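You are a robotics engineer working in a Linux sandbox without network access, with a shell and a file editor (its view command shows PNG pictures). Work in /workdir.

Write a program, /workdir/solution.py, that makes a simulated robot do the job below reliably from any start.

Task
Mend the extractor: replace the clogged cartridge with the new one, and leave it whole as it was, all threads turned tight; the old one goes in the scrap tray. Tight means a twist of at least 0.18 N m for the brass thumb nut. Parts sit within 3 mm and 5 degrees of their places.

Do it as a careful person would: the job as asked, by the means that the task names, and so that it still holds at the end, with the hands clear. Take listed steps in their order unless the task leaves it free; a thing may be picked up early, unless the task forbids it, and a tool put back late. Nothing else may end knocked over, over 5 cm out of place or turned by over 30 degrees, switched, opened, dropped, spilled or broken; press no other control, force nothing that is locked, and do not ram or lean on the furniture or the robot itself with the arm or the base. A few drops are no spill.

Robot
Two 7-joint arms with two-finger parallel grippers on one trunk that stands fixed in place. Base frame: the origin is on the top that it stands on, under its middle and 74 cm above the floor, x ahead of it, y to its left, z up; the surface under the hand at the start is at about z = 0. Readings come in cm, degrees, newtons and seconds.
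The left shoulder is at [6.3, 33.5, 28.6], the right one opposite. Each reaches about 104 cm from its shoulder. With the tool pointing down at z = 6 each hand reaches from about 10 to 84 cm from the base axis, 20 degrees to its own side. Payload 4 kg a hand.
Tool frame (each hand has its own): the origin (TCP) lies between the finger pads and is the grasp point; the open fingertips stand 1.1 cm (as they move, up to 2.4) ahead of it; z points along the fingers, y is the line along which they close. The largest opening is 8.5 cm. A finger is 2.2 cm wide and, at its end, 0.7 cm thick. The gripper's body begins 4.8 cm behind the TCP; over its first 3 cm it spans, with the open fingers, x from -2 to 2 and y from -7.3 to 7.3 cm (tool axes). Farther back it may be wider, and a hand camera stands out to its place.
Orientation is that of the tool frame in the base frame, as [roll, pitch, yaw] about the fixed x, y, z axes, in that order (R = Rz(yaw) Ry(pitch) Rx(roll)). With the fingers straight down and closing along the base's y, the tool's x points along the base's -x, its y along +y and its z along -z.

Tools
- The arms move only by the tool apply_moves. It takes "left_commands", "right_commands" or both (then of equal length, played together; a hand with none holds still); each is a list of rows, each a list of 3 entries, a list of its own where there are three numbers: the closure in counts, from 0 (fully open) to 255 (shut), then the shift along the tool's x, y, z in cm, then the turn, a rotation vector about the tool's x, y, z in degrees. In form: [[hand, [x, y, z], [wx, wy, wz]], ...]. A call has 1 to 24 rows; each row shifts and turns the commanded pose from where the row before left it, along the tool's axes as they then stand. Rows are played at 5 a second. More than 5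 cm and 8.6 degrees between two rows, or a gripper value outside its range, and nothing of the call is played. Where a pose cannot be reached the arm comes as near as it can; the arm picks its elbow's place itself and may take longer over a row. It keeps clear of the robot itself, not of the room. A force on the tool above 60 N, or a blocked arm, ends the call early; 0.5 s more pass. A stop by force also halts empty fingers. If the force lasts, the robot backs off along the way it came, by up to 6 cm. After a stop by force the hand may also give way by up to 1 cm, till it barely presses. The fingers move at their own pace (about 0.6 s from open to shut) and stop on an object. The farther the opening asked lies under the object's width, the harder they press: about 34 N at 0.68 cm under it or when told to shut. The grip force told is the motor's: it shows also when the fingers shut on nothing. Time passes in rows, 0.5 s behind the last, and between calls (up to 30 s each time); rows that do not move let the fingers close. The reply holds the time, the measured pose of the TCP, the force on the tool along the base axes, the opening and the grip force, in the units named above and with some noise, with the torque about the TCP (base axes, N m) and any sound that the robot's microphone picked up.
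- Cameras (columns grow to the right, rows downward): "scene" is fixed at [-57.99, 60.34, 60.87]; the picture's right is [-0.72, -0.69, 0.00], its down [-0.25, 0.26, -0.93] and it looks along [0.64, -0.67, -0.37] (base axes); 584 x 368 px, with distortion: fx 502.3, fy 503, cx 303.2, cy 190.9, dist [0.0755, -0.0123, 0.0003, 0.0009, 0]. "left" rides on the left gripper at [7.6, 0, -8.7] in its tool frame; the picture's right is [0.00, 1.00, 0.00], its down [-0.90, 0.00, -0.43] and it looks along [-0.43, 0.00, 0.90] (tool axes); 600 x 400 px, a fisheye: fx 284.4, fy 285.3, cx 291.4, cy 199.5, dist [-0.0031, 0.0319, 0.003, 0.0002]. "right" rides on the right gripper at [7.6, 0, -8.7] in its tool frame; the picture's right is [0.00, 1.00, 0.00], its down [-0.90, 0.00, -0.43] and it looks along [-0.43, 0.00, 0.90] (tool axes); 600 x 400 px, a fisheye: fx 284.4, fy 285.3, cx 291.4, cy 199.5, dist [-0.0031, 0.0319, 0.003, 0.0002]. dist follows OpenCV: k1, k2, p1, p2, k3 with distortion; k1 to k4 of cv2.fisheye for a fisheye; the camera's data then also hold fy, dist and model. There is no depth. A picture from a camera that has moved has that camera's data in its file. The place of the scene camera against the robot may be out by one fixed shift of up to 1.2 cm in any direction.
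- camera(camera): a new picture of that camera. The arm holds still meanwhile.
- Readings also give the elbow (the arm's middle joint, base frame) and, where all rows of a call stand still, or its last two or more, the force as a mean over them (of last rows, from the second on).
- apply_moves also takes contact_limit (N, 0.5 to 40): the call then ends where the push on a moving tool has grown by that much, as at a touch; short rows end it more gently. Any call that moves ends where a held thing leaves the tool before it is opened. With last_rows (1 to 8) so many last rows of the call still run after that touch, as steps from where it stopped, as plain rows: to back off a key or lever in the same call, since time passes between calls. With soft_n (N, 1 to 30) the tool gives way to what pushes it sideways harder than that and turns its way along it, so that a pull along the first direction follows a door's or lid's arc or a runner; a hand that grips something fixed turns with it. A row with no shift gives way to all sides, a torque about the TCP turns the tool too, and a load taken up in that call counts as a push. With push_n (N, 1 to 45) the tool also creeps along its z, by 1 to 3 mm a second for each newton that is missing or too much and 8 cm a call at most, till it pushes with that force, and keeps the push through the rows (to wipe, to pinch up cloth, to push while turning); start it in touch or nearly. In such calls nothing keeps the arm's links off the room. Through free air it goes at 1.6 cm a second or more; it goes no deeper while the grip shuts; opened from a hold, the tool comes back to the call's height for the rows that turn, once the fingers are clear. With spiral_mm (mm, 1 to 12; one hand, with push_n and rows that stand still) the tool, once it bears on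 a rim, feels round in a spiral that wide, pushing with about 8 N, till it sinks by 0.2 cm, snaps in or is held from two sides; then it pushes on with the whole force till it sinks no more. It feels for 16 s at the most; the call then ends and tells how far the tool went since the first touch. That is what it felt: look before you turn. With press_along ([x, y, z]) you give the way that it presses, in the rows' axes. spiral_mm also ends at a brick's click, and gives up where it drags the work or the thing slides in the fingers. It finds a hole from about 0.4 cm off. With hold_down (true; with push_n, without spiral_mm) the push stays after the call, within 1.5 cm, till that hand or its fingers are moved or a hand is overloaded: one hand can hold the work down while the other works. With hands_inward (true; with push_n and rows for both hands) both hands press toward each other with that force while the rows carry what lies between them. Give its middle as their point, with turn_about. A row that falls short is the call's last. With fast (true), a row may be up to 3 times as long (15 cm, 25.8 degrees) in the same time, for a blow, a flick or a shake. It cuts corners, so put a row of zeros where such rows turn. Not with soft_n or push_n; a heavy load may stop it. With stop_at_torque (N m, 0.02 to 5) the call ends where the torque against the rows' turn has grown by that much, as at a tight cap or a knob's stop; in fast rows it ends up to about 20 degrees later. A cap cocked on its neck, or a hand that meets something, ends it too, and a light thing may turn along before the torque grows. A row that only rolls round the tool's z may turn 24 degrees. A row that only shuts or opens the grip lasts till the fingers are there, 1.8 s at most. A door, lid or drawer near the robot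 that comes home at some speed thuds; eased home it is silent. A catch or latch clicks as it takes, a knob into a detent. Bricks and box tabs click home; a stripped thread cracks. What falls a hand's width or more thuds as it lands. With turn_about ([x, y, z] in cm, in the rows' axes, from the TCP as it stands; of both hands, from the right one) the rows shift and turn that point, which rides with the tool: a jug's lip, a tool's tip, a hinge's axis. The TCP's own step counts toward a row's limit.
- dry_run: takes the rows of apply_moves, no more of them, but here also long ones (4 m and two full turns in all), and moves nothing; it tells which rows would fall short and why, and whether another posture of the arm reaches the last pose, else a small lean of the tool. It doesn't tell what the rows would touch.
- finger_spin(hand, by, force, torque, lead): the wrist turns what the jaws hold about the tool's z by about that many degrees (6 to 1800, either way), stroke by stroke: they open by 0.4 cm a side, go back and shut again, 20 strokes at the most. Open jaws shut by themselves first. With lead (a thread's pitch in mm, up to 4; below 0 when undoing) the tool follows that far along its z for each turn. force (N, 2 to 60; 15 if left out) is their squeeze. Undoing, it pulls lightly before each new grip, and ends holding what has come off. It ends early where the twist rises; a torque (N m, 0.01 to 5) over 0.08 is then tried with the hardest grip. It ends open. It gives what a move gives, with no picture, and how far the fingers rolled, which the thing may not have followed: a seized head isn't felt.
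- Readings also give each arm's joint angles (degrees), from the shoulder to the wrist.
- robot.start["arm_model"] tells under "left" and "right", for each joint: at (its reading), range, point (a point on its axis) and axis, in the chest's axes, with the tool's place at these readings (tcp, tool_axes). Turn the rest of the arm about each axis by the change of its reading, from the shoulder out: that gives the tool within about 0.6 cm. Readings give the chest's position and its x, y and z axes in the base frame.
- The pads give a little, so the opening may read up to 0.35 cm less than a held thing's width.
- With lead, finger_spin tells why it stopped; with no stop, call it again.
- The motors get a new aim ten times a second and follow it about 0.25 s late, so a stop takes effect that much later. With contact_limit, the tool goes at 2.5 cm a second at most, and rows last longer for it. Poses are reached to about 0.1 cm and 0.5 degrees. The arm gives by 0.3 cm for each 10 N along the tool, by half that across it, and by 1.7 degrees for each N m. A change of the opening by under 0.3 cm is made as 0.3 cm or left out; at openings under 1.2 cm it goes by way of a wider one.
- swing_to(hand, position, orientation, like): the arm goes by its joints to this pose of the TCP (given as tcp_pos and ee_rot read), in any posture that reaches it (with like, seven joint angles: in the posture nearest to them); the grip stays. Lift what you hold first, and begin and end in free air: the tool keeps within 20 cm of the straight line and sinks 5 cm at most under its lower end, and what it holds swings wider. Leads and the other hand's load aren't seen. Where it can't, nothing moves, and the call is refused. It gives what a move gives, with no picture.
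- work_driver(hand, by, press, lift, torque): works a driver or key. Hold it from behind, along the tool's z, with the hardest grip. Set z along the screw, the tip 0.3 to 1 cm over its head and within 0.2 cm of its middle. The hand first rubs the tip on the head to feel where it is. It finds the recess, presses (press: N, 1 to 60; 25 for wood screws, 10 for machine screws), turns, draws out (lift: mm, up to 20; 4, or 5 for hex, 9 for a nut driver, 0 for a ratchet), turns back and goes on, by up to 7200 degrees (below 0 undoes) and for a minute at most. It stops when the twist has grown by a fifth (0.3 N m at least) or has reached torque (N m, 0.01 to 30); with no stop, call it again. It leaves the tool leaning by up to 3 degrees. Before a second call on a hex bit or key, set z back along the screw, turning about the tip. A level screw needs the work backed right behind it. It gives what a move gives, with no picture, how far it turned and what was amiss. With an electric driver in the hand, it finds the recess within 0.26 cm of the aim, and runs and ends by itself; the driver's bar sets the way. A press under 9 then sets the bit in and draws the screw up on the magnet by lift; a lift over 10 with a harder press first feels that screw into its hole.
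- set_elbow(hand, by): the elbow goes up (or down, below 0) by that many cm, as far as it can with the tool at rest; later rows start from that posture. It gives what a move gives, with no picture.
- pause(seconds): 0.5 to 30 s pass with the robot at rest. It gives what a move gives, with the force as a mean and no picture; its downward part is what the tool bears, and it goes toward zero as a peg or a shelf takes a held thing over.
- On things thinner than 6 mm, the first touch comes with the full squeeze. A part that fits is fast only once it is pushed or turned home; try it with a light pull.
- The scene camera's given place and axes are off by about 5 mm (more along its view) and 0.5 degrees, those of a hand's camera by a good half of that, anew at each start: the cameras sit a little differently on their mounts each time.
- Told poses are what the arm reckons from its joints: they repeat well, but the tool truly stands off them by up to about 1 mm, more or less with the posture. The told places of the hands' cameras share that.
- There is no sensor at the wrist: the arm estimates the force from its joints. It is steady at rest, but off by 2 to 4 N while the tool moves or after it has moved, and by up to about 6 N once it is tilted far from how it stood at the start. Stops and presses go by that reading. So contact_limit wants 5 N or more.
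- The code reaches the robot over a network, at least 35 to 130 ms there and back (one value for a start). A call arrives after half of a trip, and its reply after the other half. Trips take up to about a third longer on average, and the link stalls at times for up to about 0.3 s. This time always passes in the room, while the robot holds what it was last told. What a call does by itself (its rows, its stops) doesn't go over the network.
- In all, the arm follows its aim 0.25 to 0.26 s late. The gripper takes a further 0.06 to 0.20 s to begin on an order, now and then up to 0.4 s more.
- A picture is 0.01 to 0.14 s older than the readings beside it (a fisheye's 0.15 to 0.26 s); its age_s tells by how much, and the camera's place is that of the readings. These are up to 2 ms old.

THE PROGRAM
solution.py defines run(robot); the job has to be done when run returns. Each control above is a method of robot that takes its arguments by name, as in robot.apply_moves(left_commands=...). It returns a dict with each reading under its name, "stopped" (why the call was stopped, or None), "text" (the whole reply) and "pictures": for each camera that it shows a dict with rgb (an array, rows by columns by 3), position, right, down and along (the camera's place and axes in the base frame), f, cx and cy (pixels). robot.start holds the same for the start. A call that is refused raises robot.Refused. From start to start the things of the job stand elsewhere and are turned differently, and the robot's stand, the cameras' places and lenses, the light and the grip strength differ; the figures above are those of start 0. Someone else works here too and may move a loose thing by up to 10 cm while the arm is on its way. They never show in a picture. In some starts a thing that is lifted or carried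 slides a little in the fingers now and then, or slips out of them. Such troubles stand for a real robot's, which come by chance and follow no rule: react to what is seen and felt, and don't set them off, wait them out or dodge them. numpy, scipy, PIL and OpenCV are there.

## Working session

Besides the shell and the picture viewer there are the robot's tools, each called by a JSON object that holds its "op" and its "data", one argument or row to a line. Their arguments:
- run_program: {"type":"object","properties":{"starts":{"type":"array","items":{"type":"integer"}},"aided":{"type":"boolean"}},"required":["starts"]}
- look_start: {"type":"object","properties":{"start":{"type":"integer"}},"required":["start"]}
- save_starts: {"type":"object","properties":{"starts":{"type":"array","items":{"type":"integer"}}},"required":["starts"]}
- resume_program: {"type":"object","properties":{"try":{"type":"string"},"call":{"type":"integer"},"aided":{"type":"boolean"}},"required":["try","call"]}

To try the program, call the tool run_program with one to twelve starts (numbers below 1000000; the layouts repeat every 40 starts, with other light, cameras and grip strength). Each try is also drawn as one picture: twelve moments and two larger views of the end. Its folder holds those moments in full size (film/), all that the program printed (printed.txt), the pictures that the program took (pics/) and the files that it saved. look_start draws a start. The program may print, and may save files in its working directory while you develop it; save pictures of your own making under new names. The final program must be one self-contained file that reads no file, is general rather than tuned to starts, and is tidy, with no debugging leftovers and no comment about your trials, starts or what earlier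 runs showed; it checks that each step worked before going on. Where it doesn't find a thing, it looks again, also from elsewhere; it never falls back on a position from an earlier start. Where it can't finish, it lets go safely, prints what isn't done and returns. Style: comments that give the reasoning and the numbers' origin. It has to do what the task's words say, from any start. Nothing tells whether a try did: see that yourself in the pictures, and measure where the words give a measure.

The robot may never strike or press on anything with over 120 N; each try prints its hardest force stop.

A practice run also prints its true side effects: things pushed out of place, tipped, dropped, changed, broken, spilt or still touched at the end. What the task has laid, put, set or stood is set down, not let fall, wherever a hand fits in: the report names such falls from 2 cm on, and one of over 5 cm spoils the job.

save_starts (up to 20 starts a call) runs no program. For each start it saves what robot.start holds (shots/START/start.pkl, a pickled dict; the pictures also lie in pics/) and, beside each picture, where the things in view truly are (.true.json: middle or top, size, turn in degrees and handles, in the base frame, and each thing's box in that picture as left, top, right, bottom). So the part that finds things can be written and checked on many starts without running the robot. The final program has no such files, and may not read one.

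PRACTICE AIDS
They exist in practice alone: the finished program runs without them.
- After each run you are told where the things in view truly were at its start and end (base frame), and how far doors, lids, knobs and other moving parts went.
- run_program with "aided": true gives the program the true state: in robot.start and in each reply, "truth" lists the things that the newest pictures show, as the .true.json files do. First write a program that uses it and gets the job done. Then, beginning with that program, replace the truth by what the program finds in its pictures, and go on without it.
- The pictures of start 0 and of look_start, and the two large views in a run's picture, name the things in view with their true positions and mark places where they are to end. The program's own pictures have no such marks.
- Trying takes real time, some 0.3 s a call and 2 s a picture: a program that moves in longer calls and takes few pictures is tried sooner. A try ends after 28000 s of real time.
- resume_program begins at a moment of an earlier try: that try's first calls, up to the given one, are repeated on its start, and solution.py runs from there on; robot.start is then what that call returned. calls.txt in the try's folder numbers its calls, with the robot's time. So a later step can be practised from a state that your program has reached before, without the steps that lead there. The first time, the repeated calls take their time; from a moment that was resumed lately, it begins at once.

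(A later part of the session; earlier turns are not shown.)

```bash
cd /workdir && cat dev/src/c_*.py
```

```text
# ------------------------------------------------------------------------------ vision

def colour_maps(rgb):
    """How much each pixel looks like each of COLOURS (0 to 1), and the table's own colour.

    Light and colour cast vary, so a pixel is judged against the table, the commonest
    brown of the picture, by the logarithms of red/green, blue/green and brightness.
    On that scale grey lies at (-0.26, 0.38), green at (-0.75, -0.05), blue at (-0.6, 0.9),
    red at (0.8, 0.3), brass at (-0.05, -0.5) and the clogged bed at (-0.14, 0.12).
    """
    smooth = cv2.GaussianBlur(rgb, (0, 0), 0.7) + 6     # + 6 calms the grain of dark pixels
    logs = np.log(np.dstack([smooth[..., 0] / smooth[..., 1], smooth[..., 2] / smooth[..., 1],
                             smooth.mean(2)]))
    red, blue, light = logs.reshape(-1, 3).T
    counts, reds, blues = np.histogram2d(red[light > 4], blue[light > 4],
                                         [np.arange(0.14, 0.46, 0.02), np.arange(-0.66, -0.24, 0.02)])
    i, j = np.unravel_index(ndimage.gaussian_filter(counts, 1).argmax(), counts.shape)
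    on_table = (abs(red - reds[i]) < 0.06) & (abs(blue - blues[j]) < 0.09) & (light > 4)
    if not on_table.any():
        on_table = light >= np.median(light)
    logs -= np.median(logs.reshape(-1, 3)[on_table], axis=0)
    red, blue, light = np.moveaxis(logs, 2, 0)
    grey = ramp(blue, 0.15, 0.28) * ramp(blue, 0.65, 0.52) * ramp(abs(red + 0.27), 0.22, 0.1)
    # Brass that mirrors a lamp turns pale, but stays yellower than white.
    gleam = ramp(light, 0.4, 0.55) * ramp(red + blue, 0.07, 0)
    wide_red, wide_blue, wide_light = np.moveaxis(cv2.GaussianBlur(logs, (0, 0), 1.5), 2, 0)
    speckle = cv2.medianBlur(abs(light - wide_light), 5)
    maps = {
        'table': (ramp(abs(blue + 1.4 * red), 0.22, 0.12) * ramp(red, -0.15, -0.09)
                  * ramp(red, 0.28, 0.18) * ramp(light, 0.6, 0.45)),
        'black': grey * ramp(light, 0.1, -0.1),
        'white': grey * ramp(light, -0.2, 0.05),
        'green': ramp(red, -0.36, -0.52) * ramp(blue, 0.45, 0.3),
        'blue': ramp(blue, 0.52, 0.7),
        'red': ramp(red, 0.3, 0.5),
        'brass': np.maximum(ramp(red + blue, -0.12, -0.28) * ramp(red, -0.48, -0.38), gleam),
        'olive': (ramp(abs(wide_red + 0.145), 0.085, 0.05) * ramp(abs(wide_blue - 0.1), 0.2, 0.12)
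                  * ramp(cv2.GaussianBlur(speckle, (0, 0), 2), 0.008, 0.016))}
    return np.array([maps[name] for name in COLOURS]), np.median(rgb.reshape(-1, 3)[on_table], axis=0)


class View:
    """One picture of a hand's fisheye camera."""

    def __init__(self, picture, hand):
        self.hand = hand
        self.told = np.eye(4)
        self.told[:3] = np.array([picture[key] for key in ('right', 'down', 'along', 'position')]).T
        self.focal = np.array([picture['f'], picture['fy']])
        self.centre = np.array([picture['cx'], picture['cy']])
        self.distortion = np.r_[np.asarray(picture['dist'])[::-1], 1]
        self.rgb = np.asarray(picture['rgb'], np.float32)
        self.clear = self._clear_pixels(hand.opening)
        maps, self.table = colour_maps(self.rgb)
        self.votes = (2 * maps - 1) * self.clear    # from -1 to 1; hidden pixels abstain

    def _clear_pixels(self, opening):
        """The pixels inside the lens's circle that the gripper doesn't cover."""
        rows, columns = self.rgb.shape[:2]
        clear = np.zeros((rows, columns), np.uint8)
        cv2.circle(clear, tuple(int(c) for c in self.centre), int(1.08 * self.focal[0]), 1, -1)
        # The fingers swing on arcs: as they open, their tips draw back from 2.4 to 1.1.
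        gap, tip = opening / 2, 2.4 - 1.3 * (opening / 8.5) ** 2.5
        pad = [(x, y, z) for x in (-1.1, 1.0) for y in (gap, gap + 0.9)
               for z in (tip, tip - 3.9)]
        link = [(x, y, z) for x in (-1.5, 1.2) for y, z in (
            (gap + 0.2, tip - 3.9), (gap + 2.2, tip - 4.3), (6.6, -7.4), (0.3, -8.0))]
        body = mirrored((2.2, 4.0, -6.3), (3.8, 4.0, -9.0))
        from_tool = np.array([[0, 1, 0], [-0.903, 0, -0.43], [-0.43, 0, 0.903]])
        for points, side in itertools.product((pad, link, body), (1, -1)):
            pixels = self._pixels((np.multiply(points, (1, side, 1)) - (7.6, 0, -8.7)) @ from_tool.T)
            cv2.fillConvexPoly(clear, cv2.convexHull(pixels.astype(np.int32)), 0)
        clear[[0, -1]] = clear[:, [0, -1]] = 0
        return cv2.erode(clear, np.ones((5, 5), np.uint8)).astype(np.float32)

    def _pixels(self, points):
        radial = np.hypot(points[..., 0], points[..., 1]) + 1e-9
        angle = np.arctan2(radial, points[..., 2])
        bent = angle * np.polyval(self.distortion, angle * angle)
        return points[..., :2] * (bent / radial)[..., None] * self.focal + self.centre

    @property
    def camera(self):
        return self.told @ self.hand.mount

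    def project(self, points, camera=None):
        camera = self.camera if camera is None else camera
        return self._pixels((points - camera[:3, 3]) @ camera[:3, :3])

    def lookup(self, points):
        """The rows and columns of the pixels that show the points."""
        pixels = np.clip(self.project(points) + 0.5, 0, np.array(self.clear.shape[::-1]) - 1)
        return pixels[..., 1].astype(int), pixels[..., 0].astype(int)

    def contrast(self, name):
        """A picture in which things of that colour are brighter than what is round them."""
        red, green, blue = np.moveaxis(self.rgb, 2, 0)
        light = self.rgb.mean(2)
        if name == 'brass':
            return np.maximum(green * self.table[2] / self.table[1] - blue, 0.5 * green - 0.75 * self.table[1])
        return {'black': -red, 'light': light, 'white': blue, 'green': green - (red + blue) / 2,
                'blue': blue - red, 'red': red - green, 'brown': 120 * np.log((red + 6) / (green + 6))}[name]

    def hidden(self, points, things):
        """Which points lie behind one of the things, given as (shape, pose). A point well
        inside a thing lies in its hollow and shows unless the rim is in the way."""
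        eye = self.camera[:3, 3]
        behind = np.zeros(len(points), bool)
        for shape, where in things:
            for x, y, radius, top in shape.solids:
                axis = placed(where, np.linspace((x, y, 0), (x, y, top), 1 + int(np.ceil(top / 1.2))))
                inside = ((np.linalg.norm((points - axis[0])[:, :2], axis=1) < radius - 0.9)
                          & (points[:, 2] > axis[0, 2] - 0.3))
                for middle in axis:
                    share = (middle[2] - points[:, 2]) / (eye[2] - points[:, 2])
                    miss = np.linalg.norm(points + share[:, None] * (eye - points) - middle, axis=1)
                    behind |= ((middle[2] > points[:, 2] + 0.6)
                               & np.where(inside, miss > radius - 1.4, miss < radius + 0.25))
        return behind

    def cover(self, shape, where):
        """Leave out the pixels that show this thing."""
        outline = cv2.convexHull(self.project(placed(where, shape.hull * 1.04)).astype(np.int32))
        cv2.fillConvexPoly(self.clear, outline, 0)
        self.votes *= self.clear


def match(shape, views, poses):
    """How well the shape's colours fit at each pose, from -1 to 1. Only the two best
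    views count, since something may stand in the way of the others."""
    scores = []
    for batch in np.array_split(poses, 1 + len(poses) // 4000):
        points = placed(batch, shape.points)
        each = [view.votes[(shape.colours,) + view.lookup(points)] @ shape.weights for view in views]
        scores.append(np.sort(each, axis=0)[-2:].mean(0))
    return np.concatenate(scores)


def climb(shape, views, start, spread, frame=None):
    """The pose round `start` whose colours match best, and its match (cross-entropy search).

    spread: how far to look in each of the six directions of nudges(), about `frame`.
    """
    frame = start if frame is None else frame
    rest = np.linalg.inv(frame) @ start
    spread = np.asarray(spread, float)
    random = np.random.default_rng(0)
    mean, steps = np.zeros(6), random.normal(size=(600, 6)) * spread
    for _ in range(9):
        # A slight pull toward the start settles what the colours leave open.
        doubt = 0.003 * ((steps / (spread + 1e-9)) ** 2).sum(1)
        scores = match(shape, views, frame @ nudges(steps) @ rest) - doubt
        best = steps[np.argsort(scores)[-30:]]
        mean = best.mean(0)
        steps = mean + random.normal(size=(300, 30)) @ (best - mean) * 1.3 / np.sqrt(30)
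    found = frame @ nudges(mean) @ rest
    return found, match(shape, views, found[None])[0]


def sweep(shape, views, low, high, z=0.0, count=5):
    """Search a rectangle of the table for the shape lying level at height z.

    Returns up to `count` different finds as (pose, match), the best first.
    """
    step = np.clip(shape.radius / 6, 0.5, 1.5)
    yaws = np.arange(0, shape.period or 1, 15 if shape.period > 90 else 22.5)
    places = np.mgrid[low[0]:high[0]:step, low[1]:high[1]:step].reshape(2, -1).T
    steps = np.zeros((len(places), len(yaws), 6))
    steps[..., :2], steps[..., 2], steps[..., 5] = places[:, None], z, yaws
    poses = nudges(steps.reshape(-1, 6))
    scores = match(shape, views, poses)
    finds = []
    while len(finds) < count and scores.max() > -1:
        start = poses[scores.argmax()]
        scores[np.linalg.norm(poses[:, :2, 3] - start[:2, 3], axis=1) < shape.radius * 0.7] = -1
        finds.append(climb(shape, views, start, (step, step, 0, 0, 0, 8 if shape.period else 0)))
    return sorted(finds, key=lambda find: -find[1])


def find_edges(shape, view, where, reach, things):
    """Look for the shape's outlines up to `reach` pixels from where they should be.

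    Returns the outline points that are in sight (in the shape's frame), the pixel found
    for each, the outline's normal there, and whether an edge was found at all.
    """
    eye = placed(np.linalg.inv(where), view.camera[None, :3, 3])[0]
    offsets = np.arange(-reach - 1, reach + 1.01, 0.25)
    found = []
    for wall in shape.walls:
        # Where the camera sees the face of a wall, its colour ends at the foot, else at the top.
        facing = ((eye - wall.points) * wall.normals).sum(1) > 0
        local = wall.points + np.outer(np.where(facing, wall.low, wall.high), (0, 0, 1))
        points = placed(where, local)
        pixels = view.project(points)
        along = view.project(placed(where, local + 0.01 * np.cross(wall.normals, (0, 0, 1)))) - pixels
        along /= np.linalg.norm(along, axis=1, keepdims=True)
        across = along[:, ::-1] * (1, -1)
        outward = view.project(placed(where, local + 0.01 * wall.normals)) - pixels
        across *= np.sign((across * outward).sum(1))[:, None]
        lines = pixels[:, None] + offsets[:, None] * across[:, None]

        def read(image, shift=0):
            spots = (lines + shift * along[:, None]).astype(np.float32)
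            return cv2.remap(image, spots[..., 0], spots[..., 1], cv2.INTER_LINEAR)

        image = view.contrast(wall.contrast)
        profile = np.mean([read(image, shift) for shift in (-1, 0, 1)], axis=0)
        fall = -ndimage.gaussian_filter1d(profile, 3, axis=1, order=1, mode='nearest') * 4
        peak = (fall * np.exp(-0.5 * (offsets / (1.2 * reach)) ** 2))[:, 4:-4].argmax(1) + 4
        index = np.arange(len(peak))
        for _ in range(3):      # from the weighted maximum up to the true one
            peak = np.clip(peak + np.sign(fall[index, peak + 1] - fall[index, peak - 1]).astype(int)
                           * (np.maximum(fall[index, peak + 1], fall[index, peak - 1]) > fall[index, peak]),
                           1, len(offsets) - 2)
        before, top, after = (fall[index, peak + k] for k in (-1, 0, 1))
        shift = offsets[peak] + 0.125 * np.clip((after - before) / (2 * top - before - after + 1e-6), -1, 1)
        in_sight = (read(view.clear).min(1) > 0.5) & ~view.hidden(points, things)
        # Grain makes slopes of about 1 grey level a pixel.
        found.append([values[in_sight] for values in (
            local, pixels + shift[:, None] * across, across, (top > 2.0) & (abs(shift) < reach))])
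    return [np.concatenate(values) for values in zip(*found)]


def fit(shape, views, start, spread, frame=None, things=(), wide=False, calibrate=False):
    """Fit the shape's outlines to the edges in the views.

    spread: how far the pose may be from `start`, as in climb(); 0 keeps a direction fixed.
    things: what may hide a part of the outlines.
    wide:   begin with edges up to 12 pixels away instead of 6.
    With calibrate, the way the camera sits on its mount is fitted too and kept.
    Returns the pose and the share of the outline in sight that lies on an edge.
    """
    frame = start if frame is None else frame
    rest = np.linalg.inv(frame) @ start
    hand = views[0].hand
    # The told place of a hand's camera is off by about 0.3 cm and 0.3 degrees.
    spread = np.r_[spread, np.full(6, 0.3 if calibrate else 0)]
    free = np.flatnonzero(spread)
    state = np.zeros(12)

    def misses(state, edges):
        where = frame @ nudges(state[:6]) @ rest
        return np.concatenate([
            ((view.project(placed(where, local), view.told @ nudges(state[6:]) if calibrate else None)
              - pixels) * across).sum(1) for view, (local, pixels, across, _) in zip(views, edges)])

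    for reach in ((12, 8) if wide else ()) + (6, 4, 3, 3):
        edges = [find_edges(shape, view, frame @ nudges(state[:6]) @ rest, reach, things) for view in views]
        seen = np.concatenate([edge[3] for edge in edges])
        if seen.sum() < 8:
            return start, 0.0
        for _ in range(3):
            miss = misses(state, edges)
            slopes = np.array([(misses(state + 1e-3 * np.eye(12)[k], edges) - miss) / 1e-3 for k in free]).T
            # Robust weights. Neighbouring points err alike, so each counts as good to 1 pixel only.
            weights = seen / (1 + (miss / (0.33 * reach)) ** 2) ** 2
            prior = spread[free] ** -2.0
            state[free] -= np.linalg.solve(slopes.T * weights @ slopes + np.diag(prior),
                                           slopes.T @ (weights * miss) + prior * state[free])
        if calibrate:
            hand.mount = nudges(state[6:])
    return frame @ nudges(state[:6]) @ rest, np.mean(seen & (abs(misses(state, edges)) < 1.5))


def track(shape, views, start, spread, frame=None, things=()):
    """As fit(), for a thing that is probably still at `start` but may have shifted a little."""
    best = fit(shape, views, start, spread, frame, things)
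    if best[1] < 0.85:
        rough, _ = climb(shape, views, start, np.multiply(spread, 1.5), frame)
        best = max([best] + [fit(shape, views, rough, spread, frame, things, wide) for wide in (False, True)],
                   key=lambda result: result[1])
    return best
```

```bash
cd /workdir && cat dev/src/d_*.py dev/src/e_*.py
```

```text
# ------------------------------------------------------------------------------- hands

UPPER_ARM, FOREARM, WRIST_TO_TCP = 42.1, 31.4, 30.95    # from the arm's model
# The elbow's range keeps the wrist 24.3 to 73.5 from the shoulder; 1 is left as a margin.
NEAREST_WRIST, FARTHEST_WRIST = 25.6, 72.4
HOLD_AHEAD = 1.8        # things are held this far past the TCP, 0.6 short of the fingertips
TRANSIT_HEIGHT = 35.0   # well over the tallest thing on the table, the leaflet (26.5)

# Closures in counts; the opening is 8.5 * (1 - closure / 255).
READY = 130             # 4.2: wide of a knob, yet the fingers fit into a dish
OFF_NUT = 150           # 3.5: just clear of a nut
LIGHTLY = 186           # 2.3: about 15 N on a nut, too little to harm its thread
SHUT = 255

# Points on the underside of a half-open hand: fingertips, knuckles, body, wrist and camera.
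HAND_HULL = np.vstack([
    mirrored((1.1, 2.4, -2.3), (1.1, 1.2, -2.3), (1.3, 3.6, 0.5), (1.6, 5.0, 2.8),
             (2.0, 6.6, 4.8), (2.0, 3.3, 4.8), (2.0, 0, 4.8)),
    ring(4.6, 10.0), ring(4.6, 18.0),
    [(x, y, 6.5) for x in (4.5, 7.0, 9.6) for y in (-2, 0, 2)]])


class Hand:
    """One arm with its gripper and camera."""

    def __init__(self, robot, name):
        self.robot, self.name = robot, name
        self.readings = robot.start
        self.outward = 1 if name == 'left' else -1
        first_joint = robot.start['arm_model'][name]['point'][0]
        self.shoulder = np.add(robot.start['chest position'], (first_joint[0], first_joint[1], 0))
        self.closure = 0
        self.aim = self.frame       # where the last path was meant to end
        self.mount = np.eye(4)      # the camera's true pose in its told one
        self.calibrated = False
        self.load = None            # the part in the fingers
        self.grasp = np.eye(4)      # and its pose in the hand's frame

    def reading(self, name):
        return self.readings[f'{self.name}_{name}']

    @property
    def opening(self):
        return self.reading('gripper_width')

    @property
    def frame(self):
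        roll, pitch, yaw = self.reading('ee_rot')
        return pose(self.reading('tcp_pos'), yaw, pitch, roll - 180)

    def call(self, tool, **arguments):
        """Use one of the robot's tools; returns why it stopped, if it did."""
        try:
            self.readings = getattr(self.robot, tool)(**arguments)
        except self.robot.Refused as refusal:
            raise Mishap(f'a call was refused: {refusal}') from None
        stopped = self.readings['stopped']
        part = self.load
        if part and (self.opening < part.shape.width - 0.7 or 'left the tool' in (stopped or '')):
            part.pose, part.sure = self.frame @ self.grasp, False
            self.load = None
            raise Mishap(f'the {part.name} slipped out of the fingers')
        return stopped

    def play(self, rows, **options):
        """Play rows of (shift, turn) in the hand's frame, until one is stopped."""
        to_tool = np.array([1, -1, -1])
        commands = [[self.closure, (to_tool * row[:3]).tolist(), (to_tool * row[3:]).tolist()]
                    for row in np.asarray(rows, float)]
        for batch in np.array_split(np.arange(len(commands)), np.ceil(len(commands) / 24)):
            stopped = self.call('apply_moves', **{f'{self.name}_commands': [commands[k] for k in batch]},
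                                **options)
            if stopped:
                return stopped
        return None

    def grip(self, closure):
        self.closure = closure
        self.play(np.zeros((1, 6)))

    def release(self):
        self.load = None
        self.grip(READY)

    def look(self):
        # A picture is up to 0.26 s old and the arm lags as much, so let it come to rest.
        self.play(np.zeros((1, 6)))
        return View(self.robot.camera(camera=self.name)['pictures'][self.name], self)

    def torque(self):
        """The twist about the vertical; single readings scatter by 0.1, so take a mean."""
        values = []
        for _ in range(4):
            self.call('pause', seconds=0.5)
            values.append(self.reading('wrist_torque')[2])
        return np.mean(values)

    # Reach

    def bearing(self, place):
        """The direction from the shoulder. At this yaw the last joint is mid-range."""
        return np.degrees(np.arctan2(place[..., 1] - self.shoulder[1], place[..., 0] - self.shoulder[0]))

    def span(self, frames):
        """From the shoulder to the wrist."""
        return frames[..., :3, 3] + WRIST_TO_TCP * frames[..., :3, 2] - self.shoulder

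    def strain(self, frames):
        """How awkward a pose, or each of a stack, is: 0 if easy, infinite if out of reach."""
        span = np.linalg.norm(self.span(frames), axis=-1)
        beyond = np.maximum(NEAREST_WRIST - span, span - FARTHEST_WRIST)
        yaw, lean, side = angles(frames)
        twist = abs(wrap(yaw - self.bearing(frames[..., :3, 3])))
        strain = 4 * np.maximum(beyond + 1.2, 0) + 0.5 * np.hypot(lean, side) + (twist / 60) ** 2
        return strain + np.where((beyond < 0) & (twist < 125), 0, np.inf)

    def within_reach(self, point):
        """The path point, shifted toward or away from the shoulder as far as it has to be."""
        span = self.span(pose(point[:3], *point[3:]))
        radius = np.hypot(*span[:2])
        limits = [np.sqrt(max(limit ** 2 - span[2] ** 2, 0)) for limit in (NEAREST_WRIST, FARTHEST_WRIST)]
        return point + np.r_[span[:2] * (np.clip(radius, *limits) / radius - 1), 0, 0, 0, 0]

    def raise_elbow(self):
        """Turning the hand makes the elbow wander sideways and down, toward things."""
        span = self.span(self.frame)
        length = np.linalg.norm(span)
        bend = np.arccos(np.clip((UPPER_ARM ** 2 + length ** 2 - FOREARM ** 2) / (2 * UPPER_ARM * length), -1, 1))
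        highest = self.shoulder[2] + UPPER_ARM * np.sin(np.arcsin(span[2] / length) + bend)
        if self.reading('elbow')[2] < highest - 2.5:
            self.call('set_elbow', hand=self.name, by=30)

    # Motion. A path is an array of points (x, y, z, yaw, lean, side).

    def course(self, target, spacing=np.inf, bulge=0.0, here=None):
        """A path from here to the target, bowed sideways by `bulge`. The yaw is counted
        from the bearing, so the last joint never has to pass the end of its range."""
        here = self.frame if here is None else here
        start, end = np.r_[here[:3, 3], angles(here)], np.r_[target[:3, 3], angles(target)]
        last_joint = -self.outward * self.reading('joint angles')[6]
        start[3] = last_joint + wrap(start[3] - self.bearing(start) - last_joint)
        end[3] = wrap(end[3] - self.bearing(end))
        way = end - start
        share = np.linspace(0, 1, 2 + int((np.hypot(*way[:2]) + abs(bulge)) / spacing))
        path = start + np.outer(share, way)
        path[:, :2] += np.outer(4 * share * (1 - share) * bulge, (-way[1], way[0])) / max(np.hypot(*way[:2]), 1)
        path[:, 3] += np.unwrap(self.bearing(path), period=360)
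        return path

    def follow(self, path, step, **options):
        """Go along a path by rows of at most `step` and 8 degrees; returns why it stopped."""
        rows = []
        for start, end in zip(path, path[1:]):
            way = end - start
            count = 1 + int(max(np.linalg.norm(way[:3]) / step, np.abs(way[3:]).sum() / 8.3))
            frames = [pose(point[:3], *point[3:]) for point in np.linspace(start, end, count + 1)]
            for before, after in zip(frames, frames[1:]):
                change = np.linalg.inv(before) @ after
                rows.append(np.r_[change[:3, 3], Rotation.from_matrix(change[:3, :3]).as_rotvec(degrees=True)])
        stopped = self.play(rows, **options)
        self.aim = self.frame if stopped else frames[-1]
        if stopped and not options:
            raise Mishap(f'the {self.name} arm was stopped: {stopped}')
        # A pose that isn't reached is no stop to the robot, so compare.
        miss = np.linalg.inv(self.frame) @ self.aim
        if np.linalg.norm(miss[:3, 3]) > 1.2 or np.abs(angles(miss)).max() > 6:
            raise Mishap(f'the {self.name} arm fell short of a pose')
        return stopped

    def move(self, target, step=2.0, **options):
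        return self.follow(self.course(target), step, **options)

    def shift(self, height, step=2.0, **options):
        """Go straight up or down."""
        return self.move(lifted(self.frame, height), step, **options)

    def rise_to(self, height, step=2.0):
        if height > self.frame[2, 3] + 0.3:
            self.shift(height - self.frame[2, 3], step)

    def settle(self, target, tolerance=0.035):
        """Go to the target exactly. The joints stick by up to 0.1, which the readings show."""
        marks = mirrored((0, STUD_X / 2, -3.0))
        for _ in range(6):
            self.move(target)
            if np.abs(placed(self.frame, marks) - placed(target, marks))[:, :2].max() < tolerance:
                break

    def lower(self, depth, step=0.15):
        """Go down until something is touched; returns the depth that is left.

        The force is only estimated and off by up to 4 N in motion, hence the limit of 7 N.
        Short rows keep the overshoot of the 0.25 s lag near 0.1.
        """
        goal = self.frame[2, 3] - depth
        self.shift(-depth, step, contact_limit=7)
        return self.frame[2, 3] - goal

    def is_held_fast(self):
        """Pull lightly, with the 10 N that bend the arm by 0.35, and see if the hand rises."""
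        before = self.frame
        up = np.r_[before[2, :3] * 0.35, 0, 0, 0]
        self.play([up, np.zeros(6)])
        fast = self.frame[2, 3] - before[2, 3] < 0.18
        if fast:
            self.play([-up])
        return fast

    def feel_for_hole(self):
        """Spiral under a light push until the held part drops in."""
        self.play(np.zeros((5, 6)), push_n=8, spiral_mm=4,
                  press_along=(self.frame[2, :3] * (-1, 1, 1)).tolist())


# ------------------------------------------------------------------------------- table

class Thing:
    """Something that the job is about, where it was last seen."""

    def __init__(self, name, shape, seat=None):
        self.name, self.shape = name, shape
        self.seat = seat        # its place in the extractor's frame, for a part
        self.pose = None
        self.sure = True        # False once it has fallen, until it is seen again


class Table:
    """A map of the table: where it is bare, and how high the things on it are."""

    CELL = 0.5
    LOW, HIGH = np.array([-10.0, -100.0]), np.array([90.0, 100.0])

    def __init__(self, views, things, hands):
        self.cells = np.moveaxis(np.mgrid[self.LOW[0]:self.HIGH[0]:self.CELL,
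                                          self.LOW[1]:self.HIGH[1]:self.CELL], 0, 2)
        points = np.dstack([self.cells, np.zeros(self.cells.shape[:2])])
        bare = np.zeros(self.cells.shape[:2], bool)
        for view in views:
            pixels = view.lookup(points)
            seen = view.votes[COLOURS.index('table')][pixels] > 0
            # Brown streaks in pictures and paintings are narrower than 3.5.
            bare |= ndimage.binary_opening(ndimage.median_filter(seen, 3), np.ones((7, 7)))
        # The job's own things are low and are entered where they stand at the time.
        for shape, where in things:
            bare |= self.distance_to(where[:2, 3]) < shape.radius + 2.5
        # Specks of paint and shadows leave holes far smaller than anything that stands there.
        bare = ~ndimage.binary_opening(~bare, np.ones((5, 5)))
        # The robot's mast and the feet of its arms. Behind them the floor looks like the table.
        for place in [(1.0, 0.0)] + [hand.shoulder[:2] for hand in hands]:
            bare &= self.distance_to(place) > 5.5
        self.bare = bare & (self.cells[..., 0] > -3)
        self.clearance = self.room(self.bare)
        # All else may be tall. The leaflet rises by 2.75 for each cm from its edge; begun
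        # 3 cm early, that slope takes in a paint jar too.
        self.tall = np.clip(2.75 * (self.room(~self.bare) - self.clearance + 3), 0, 28)

    def room(self, free):
        """For each cell, the distance to the nearest one that isn't free."""
        return ndimage.distance_transform_edt(free) * self.CELL

    def distance_to(self, place):
        return np.linalg.norm(self.cells - place, axis=2)

    def at(self, layer, points):
        index = ((points[..., :2] - self.LOW) / self.CELL + 0.5).astype(int)
        index = np.clip(index, 0, np.array(layer.shape) - 1)
        return layer[index[..., 0], index[..., 1]]

    def heights(self, things, margin):
        """The heights of the things, given as (shape, pose), widened by the margin."""
        layer = np.zeros(self.bare.shape)
        for shape, where in things:
            for x, y, radius, top in shape.solids:
                foot, head = placed(where, np.array([[x, y, 0], [x, y, top]]))
                height = max(foot[2], head[2]) + radius * np.sin(np.radians(tilt(where)))
                inside = self.distance_to((foot + head)[:2] / 2) < radius + margin
                layer[inside] = np.maximum(layer[inside], height)
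        return layer
```

```bash
cd /workdir && sed -n 1,340p dev/src/f_job.py
```

```text
# --------------------------------------------------------------------------------- job

ASIDE, IN_TRAY, IN_PLACE = 'on the table', 'in the scrap tray', 'in its place'
CARRY_HEIGHT = 3.8      # just over the tray and the loose parts, so that a slip is a short fall
LOOK_HEIGHT = 14.0      # from here a dish shows whole above the fingertips
STROKE = 45             # a nut is turned from this far on one side of the bearing to the other
TIGHT = 0.3             # the twist to be measured: the 0.18 asked for and the readings' scatter


def hand_frame(point, yaw, lean, back=HOLD_AHEAD):
    """The hand's pose that aims at a point from `back` away."""
    return pose(point, yaw, lean) @ pose((0, 0, back))


def hold_point(shape, where):
    return placed(where, np.array([[0, 0, shape.hold]]))[0]


class Job:
    def __init__(self, robot):
        self.hands = [Hand(robot, 'left'), Hand(robot, 'right')]
        self.hand = None        # the one at work; the other keeps out of its way
        self.table = None
        self.blocked = []       # (shape, pose) where a part found no table to rest on
        self.extractor = Thing('extractor', OPEN_EXTRACTOR)
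        self.tray = Thing('scrap tray', TRAY)
        self.new = Thing('new cartridge', NEW_CARTRIDGE, pose((0, 0, PLATE_TOP)))
        self.old = Thing('old cartridge', OLD_CARTRIDGE, pose((0, 0, PLATE_TOP)))
        self.prefilter = Thing('prefilter', PREFILTER, pose((0, 0, 3.4)))
        self.grille = Thing('grille', GRILLE, pose((0, 0, HOUSING_TOP)))
        self.nuts = [Thing(name, NUT, pose((x, 0, 6.2)))
                     for name, x in (('first nut', STUD_X), ('second nut', -STUD_X))]
        self.loose = [self.tray, self.new, self.old, self.prefilter, self.grille] + self.nuts

    def steps(self):
        """The whole job, as (what is done, how)."""
        def bring(part, goal):
            return f'put the {part.name} {goal}', lambda: self.bring(part, goal)

        return ([('find the things', self.survey)]
                + [bring(part, ASIDE) for part in self.nuts + [self.grille, self.prefilter]]
                + [bring(self.old, IN_TRAY)]
                + [bring(part, IN_PLACE) for part in [self.new, self.prefilter, self.grille] + self.nuts])

    # What stands where

    def seat(self, part):
        return self.extractor.pose @ part.seat

    def things(self, but=None):
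        """(shape, pose) of all that stands on the table."""
        return [(thing.shape, thing.pose) for thing in [self.extractor] + self.loose
                if thing is not but and thing is not self.hand.load]

    def is_mounted(self, part):
        """Whether the part is in the housing or on its stud, if not yet all the way down."""
        seat = self.seat(part)
        return part.sure and apart(part.pose, seat) < 0.5 and -0.4 < part.pose[2, 3] - seat[2, 3] < 1.0

    def goal_pose(self, part, goal):
        return lifted(self.tray.pose, TRAY_FLOOR) if goal == IN_TRAY else self.seat(part)

    def has_arrived(self, part, goal):
        if goal == ASIDE:
            return part.pose[2, 3] < 0.3 and tilt(part.pose) < 4
        offset = np.linalg.inv(self.goal_pose(part, goal)) @ part.pose
        if tilt(offset) > 4 or abs(offset[2, 3]) > 0.3:
            return False
        if goal == IN_TRAY:
            return np.abs(offset[:2, 3]).max() < 2.5    # the room that a dish has in the tray
        turned = part.shape.period and abs(wrap(2 * angles(offset)[0])) / 2
        return np.hypot(*offset[:2, 3]) < 0.3 and turned < 2

    # Getting about

    def survey(self):
        """Look over the table from high up, and from more places while something is missing."""
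        for hand in self.hands:
            hand.rise_to(TRANSIT_HEIGHT - 2)
        # The hand that stands farther in goes to its own side first and so makes room.
        views = []
        for hand in sorted(self.hands, key=lambda hand: hand.outward * hand.frame[1, 3]):
            self.rest(hand)
            views.append(hand.look())
        wanted = {self.extractor: WHOLE_EXTRACTOR, self.new: NEW_CARTRIDGE, self.tray: TRAY}
        for places in ([(28, 10, 0), (46, 14, -20)], [(34, 44, -30), (22, 2, -40)], [(56, 30, 0), (40, 0, 60)]):
            for hand in self.hands:
                for x, y, yaw in places:
                    hand.move(pose((x, y * hand.outward, TRANSIT_HEIGHT), yaw * hand.outward), 4)
                    views.append(hand.look())
                self.rest(hand)
            for thing, shape in wanted.items():
                where, score = sweep(shape, views, (0, -85), (70, 85))[0]
                thing.pose = where if score > 0.5 else None
            missing = [thing.name for thing in wanted if thing.pose is None]
            if not missing:
                break
        else:
            raise GiveUp('not found: ' + ', '.join(missing))
        for part in [self.old, self.prefilter, self.grille] + self.nuts:
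            part.pose = self.seat(part)
        self.table = Table(views, [(thing.shape, thing.pose) for thing in wanted], self.hands)

    def rest(self, hand, swing=0):
        """Take a hand up and to its own side, `swing` degrees out from straight ahead."""
        path = hand.course(lifted(hand.frame, max(0, TRANSIT_HEIGHT - 2 - hand.frame[2, 3])))
        hand.follow(np.array([hand.within_reach(point) for point in path]), 4)
        ahead = hand_frame(hand.shoulder * (1, 1, 0), swing * hand.outward, 0, TRANSIT_HEIGHT)
        hand.follow(hand.course(ahead @ pose((30, 0, 0)), 4), 4.5)
        hand.raise_elbow()

    def make_room(self, place):
        """Have the idle arm rest where the working one can come to this place."""
        idle = next(hand for hand in self.hands if hand is not self.hand)
        way = place[:2] - idle.shoulder[:2]

        def room(tip):
            return np.linalg.norm(way - np.clip(way @ tip / (tip @ tip), 0, 1) * tip)

        # Two hands with their cameras need 24 between them, if the shoulder leaves as much.
        needed = min(24, np.linalg.norm(way) - 2)
        if idle.frame[2, 3] > TRANSIT_HEIGHT - 1 and room(idle.frame[:2, 3] - idle.shoulder[:2]) > needed:
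            return
        # Beyond the table's edge there may be a wall.
        edge = (self.table.cells[self.table.bare][:, 1] * idle.outward).max() + 3
        swings = [swing for swing in range(0, 91, 15)
                  if not swing or abs(idle.shoulder[1]) + 30 * np.sin(np.radians(swing)) < edge]
        roomy = [swing for swing in swings if room(30 * pose(yaw=swing * idle.outward)[:2, 0]) > needed]
        self.rest(idle, (roomy or swings[-1:])[0])

    def travel(self, target):
        """Take the working hand and its load to the target, low but clear of all things."""
        hand = self.hand
        self.make_room(target[:3, 3])
        ground = np.maximum(self.table.heights(self.things(), 1.5), self.table.tall)
        hull, step = HAND_HULL, 3.5
        if hand.load:
            hull, step = np.vstack([hull, placed(hand.grasp, hand.load.shape.hull)]), 1.8
        ground = np.maximum(ground + 0.9, CARRY_HEIGHT)
        routes = []
        for bulge in (0, 5, -5, 10, -10, 16, -16):
            path = np.array([hand.within_reach(point) for point in hand.course(target, step * 0.8, bulge)])
            points = np.array([placed(pose(point[:3] * (1, 1, 0), *point[3:]), hull) for point in path])
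            needed = (self.table.at(ground, points) - points[..., 2]).max(1)
            needed = ndimage.maximum_filter1d(needed, 3)
            needed[[0, -1]] = np.maximum(needed[[0, -1]], path[[0, -1], 2])
            # Climb before an obstacle and sink after it, by at most 1 in 1.
            along = np.r_[0, np.cumsum(np.linalg.norm(np.diff(path[:, :2], axis=0), axis=1))]
            heights = (needed - abs(along - along[:, None])).max(1)
            cruise = heights if hand.load else np.maximum(heights, path[:, 2])
            cramped = np.maximum(12 - self.table.at(self.table.clearance, path), 0)
            routes.append((along[-1] + 3 * heights.max() + 3 * cramped.max(), len(routes),
                           np.c_[path[:, :2], cruise, path[:, 3:]]))
        path = np.array([hand.within_reach(point) for point in min(routes)[2]])
        hand.rise_to(path[0, 2], step)
        path[0] = hand.course(target)[0]
        hand.follow(path, step * 1.3)
        hand.raise_elbow()
        hand.move(target, 1.5)

    def vantage(self, hand, point, twist=0, height=LOOK_HEIGHT):
        """The easiest pose from which the hand looks at a point, as (strain, pose)."""
        frames = [hand_frame(point, hand.bearing(point) + twist, lean, height) for lean in range(-30, 31, 3)]
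        frames = [lifted(frame, max(0, (self.table.at(self.table.tall, points) + 1 - points[:, 2]).max()))
                  for frame, points in zip(frames, placed(np.array(frames), HAND_HULL))]
        return min(((hand.strain(frame), frame) for frame in frames), key=lambda option: option[0])

    def look_at(self, point, twist=0, height=LOOK_HEIGHT):
        strain, frame = self.vantage(self.hand, point, twist, height)
        if np.isinf(strain):
            raise Mishap(f'the {self.hand.name} hand finds no place to look from')
        self.travel(frame)
        return self.hand.look()

    def work_with(self, hand):
        """Make this the working hand. The first time, it learns how its camera really sits,
        from the extractor's outlines seen from several sides and heights."""
        self.hand = hand
        if hand.closure != READY:
            hand.grip(READY)
        middle = self.extractor.pose[:3, 3] + (0, 0, HOUSING_TOP)
        if hand.calibrated or self.vantage(hand, middle)[0] > 15:
            return
        toward = pose(yaw=hand.bearing(middle))[:3, :3]
        stations = [(middle + toward @ offset, twist, height) for offset, twist, height in (
            ((0, 0, 0), 0, 20), ((0, 3, 0), 55, 12), ((-3, 0, 0), 0, 10), ((0, -3, 0), -55, 12))]
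        views = [self.look_at(*station) for station in stations if self.vantage(hand, *station)[0] < 20]
        shape = WHOLE_EXTRACTOR if self.is_mounted(self.grille) else OPEN_EXTRACTOR
        where, share = fit(shape, views, self.extractor.pose, (1, 1, 0, 0, 0, 3),
                           things=self.hiding(), wide=True, calibrate=True)
        if share < 0.5:
            raise Mishap("the extractor's outlines don't fit the pictures")
        hand.calibrated = True
        self.move_extractor(where)

    # Seeing

    def hiding(self, but=None):
        """(shape, pose) of all that can stand in the way of a view."""
        things = [(HOUSING, self.extractor.pose)] + self.things(but)[1:]
        hand = self.hand
        return things + ([(hand.load.shape, hand.frame @ hand.grasp)] if hand.load not in (None, but) else [])

    def move_extractor(self, where):
        change = where @ np.linalg.inv(self.extractor.pose)
        for part in self.loose[1:]:
            if self.is_mounted(part):
                part.pose = change @ part.pose
        self.extractor.pose = where

    def sight_extractor(self, view):
        """The arm's reckoning is off by up to 0.1, differently in each posture, so take
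        the extractor's place afresh from the posture in which it is to be worked on."""
        shape = WHOLE_EXTRACTOR if self.is_mounted(self.grille) else OPEN_EXTRACTOR
        where, share = fit(shape, [view], self.extractor.pose, (0.2, 0.2, 0, 0, 0, 0.4), things=self.hiding())
        if share > 0.5:
            self.move_extractor(where)

    def confirm(self, part, view):
        """If the part still lies as it was believed to, take its exact pose from the view."""
        turn = 4 if part.shape.period else 0
        where, share = track(part.shape, [view], part.pose, (0.5, 0.5, 0, 0, 0, turn), things=self.hiding(part))
        if share < 0.6 or match(part.shape, [view], where[None])[0] < 0.3 or apart(where, part.pose) > 1.5:
            return False
        part.pose = where
        return True

    def search(self, part, views, radius):
        """Find the part near its last place, at any height and tilt; returns (pose, match)."""
        middle = part.pose[:2, 3]
        lying = [NUT, NUT_ON_RIM] if part.shape is NUT else [part.shape]
        rivals = [nut.pose for nut in self.nuts if part.shape is NUT and nut is not part]
        starts = [(shape, where, score) for shape in lying for z in (0, 1.5, 3, 4.5, 6, 7.4)
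                  for where, score in sweep(shape, views, middle - radius, middle + radius, z, 2)
                  if self.table.at(self.table.clearance, where[:3, 3]) > 0
                  and all(apart(where, rival) > 1.8 for rival in rivals)]
        finds = [(part.pose, -1)]
        for shape, where, _ in sorted(starts, key=lambda start: -start[2])[:6]:
            size, slant = (0.3, 5) if part.shape is NUT else (1.0, 15)
            spread = np.array([size, size, size, slant, slant, 8 if shape.period else 0])
            where, _ = climb(shape, views, where, spread)
            where, score = climb(shape, views, where, spread / 3)
            if shape is NUT_ON_RIM:
                where = where @ pose((-0.75, 0, 1.35), lean=90)
            finds.append((where, score))
        return max(finds, key=lambda find: find[1])

    def locate(self, part):
        """Look at the part. If it isn't where it was, look from two sides and ever more widely."""
        point = part.pose[:3, 3] + (0, 0, 2)
        view = self.look_at(point)
        if apart(part.pose, self.extractor.pose) < 12:
            self.sight_extractor(view)
        if part.sure and self.confirm(part, view):
            return
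        print(f'searching for the {part.name}')
        for height, radius in ((LOOK_HEIGHT, 14), (26, 28), (LOOK_HEIGHT, 14), (30, 45), (LOOK_HEIGHT, 14)):
            point = part.pose[:3, 3] * (1, 1, 0) + (0, 0, 3)
            views = [self.look_at(point, twist, height) for twist in (-45, 45)]
            where, score = self.search(part, views, radius)
            if score < 0.4:
                continue
            moved = apart(where, part.pose)
            part.pose = where
            if height == LOOK_HEIGHT and moved < 8:
                self.refine(part, views)
                part.sure = True
                return
        raise GiveUp(f'the {part.name} is not to be found')

    def refine(self, part, views):
        """Fit a part that may lie any way; one that lies level on the table is put exactly so."""
        turn = 4 if part.shape.period else 0
        things = self.hiding(part)
        if tilt(part.pose) < 60:
            slant = 2 if part.shape is NUT else 8
            part.pose, _ = fit(part.shape, views, part.pose, (0.6, 0.6, 0.6, slant, slant, turn),
                               things=things, wide=part.shape is not NUT)
        if tilt(part.pose) < (10 if part.shape is NUT else 2) and part.pose[2, 3] < 0.2:
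            level = pose(part.pose[:3, 3] * (1, 1, 0), angles(part.pose)[0])
            part.pose, _ = fit(part.shape, views, level, (0.5, 0.5, 0, 0, 0, turn), things=things)

    def inspect_load(self):
        """See how the part sits in the fingers, for it may have slid; returns the view.
        The pads leave it free to shift between them and to swivel about their axis."""
        hand, part = self.hand, self.hand.load
        view = hand.look()
        if tilt(hand.grasp) > 60:
            return view
        pivot = hand.frame @ pose((0, 0, -HOLD_AHEAD))
        turn = 3 if part.shape.period else 0
        # A nut is too small to show how far off it is or how it leans.
        spread = (0.25, 0.15, 0, 0, 0, 0) if part.shape is NUT else (0.4, 0.15, 0.4, 0.5, 6, turn)
        found, share = track(part.shape, [view], hand.frame @ hand.grasp, spread, pivot)
        if share < 0.4:
            raise Mishap(f'the {part.name} sits askew in the fingers')
        hand.grasp = np.linalg.inv(hand.frame) @ found
        return view

    # Choosing hands and poses

    def delivery(self, hand, shape, grasp, target):
        """The easiest pose of the hand that has its load at the target, as (strain, pose)."""
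        plain = target @ np.linalg.inv(grasp)
        facing = hand.bearing(target[:3, 3]) - angles(plain)[0]
        turns = np.arange(0, 360, shape.period) if shape.period else [facing]
        frames = [target @ pose(yaw=turn) @ np.linalg.inv(grasp) for turn in turns]
        return min(((max(hand.strain(frame), hand.strain(lifted(frame, 5))) if tilt(frame) < 20 else np.inf, frame)
                    for frame in frames), key=lambda option: option[0])

    def grasp_frame(self, part, turn, lean):
        """The hand's pose on the part; `turn` is its yaw against the part's own direction."""
        axis = part.pose[:3, 2]
        if tilt(part.pose) > 6:     # the pads must stand parallel to its axis
            yaw = np.degrees(np.arctan2(axis[1], axis[0]))
        else:
            yaw = angles(part.pose)[0] + 90 if part.shape.period else 0
        return hand_frame(hold_point(part.shape, part.pose), yaw + turn, lean)

    def choose_grasp(self, part, goal):
        """The best (hand, turn, lean). Leaning the hand about the line of its pads brings
        the wrist into reach and keeps the grip square; it has to suit both ends of the way."""
        inside = part.shape is not NUT and apart(part.pose, self.extractor.pose) < 3
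        others = [] if inside or self.is_mounted(part) else self.things(but=part)
        ground = np.maximum(self.table.heights(others, 0), self.table.tall - 4)
        free_yaw = tilt(part.pose) <= 6 and not part.shape.period
        slant = tilt(part.pose) if tilt(part.pose) < 60 else 0
        options = []
        for hand in self.hands:
            bearing = hand.bearing(part.pose[:3, 3])
            for turn in bearing + np.arange(-90, 91, 30) if free_yaw else (0, 180):
                for lean in range(-36, 37, 2) if slant > 6 else range(-18, 19, 2):
                    frame = self.grasp_frame(part, turn, lean)
                    grasp = np.linalg.inv(frame) @ part.pose
                    cost = max(hand.strain(frame), hand.strain(lifted(frame, 5)))
                    if np.isinf(cost):
                        continue
                    if part.shape is NUT and self.is_mounted(part):
                        cost = max(cost, *(hand.strain(self.grasp_frame(part, turn + end, lean))
                                           for end in (-STROKE, STROKE)))
```

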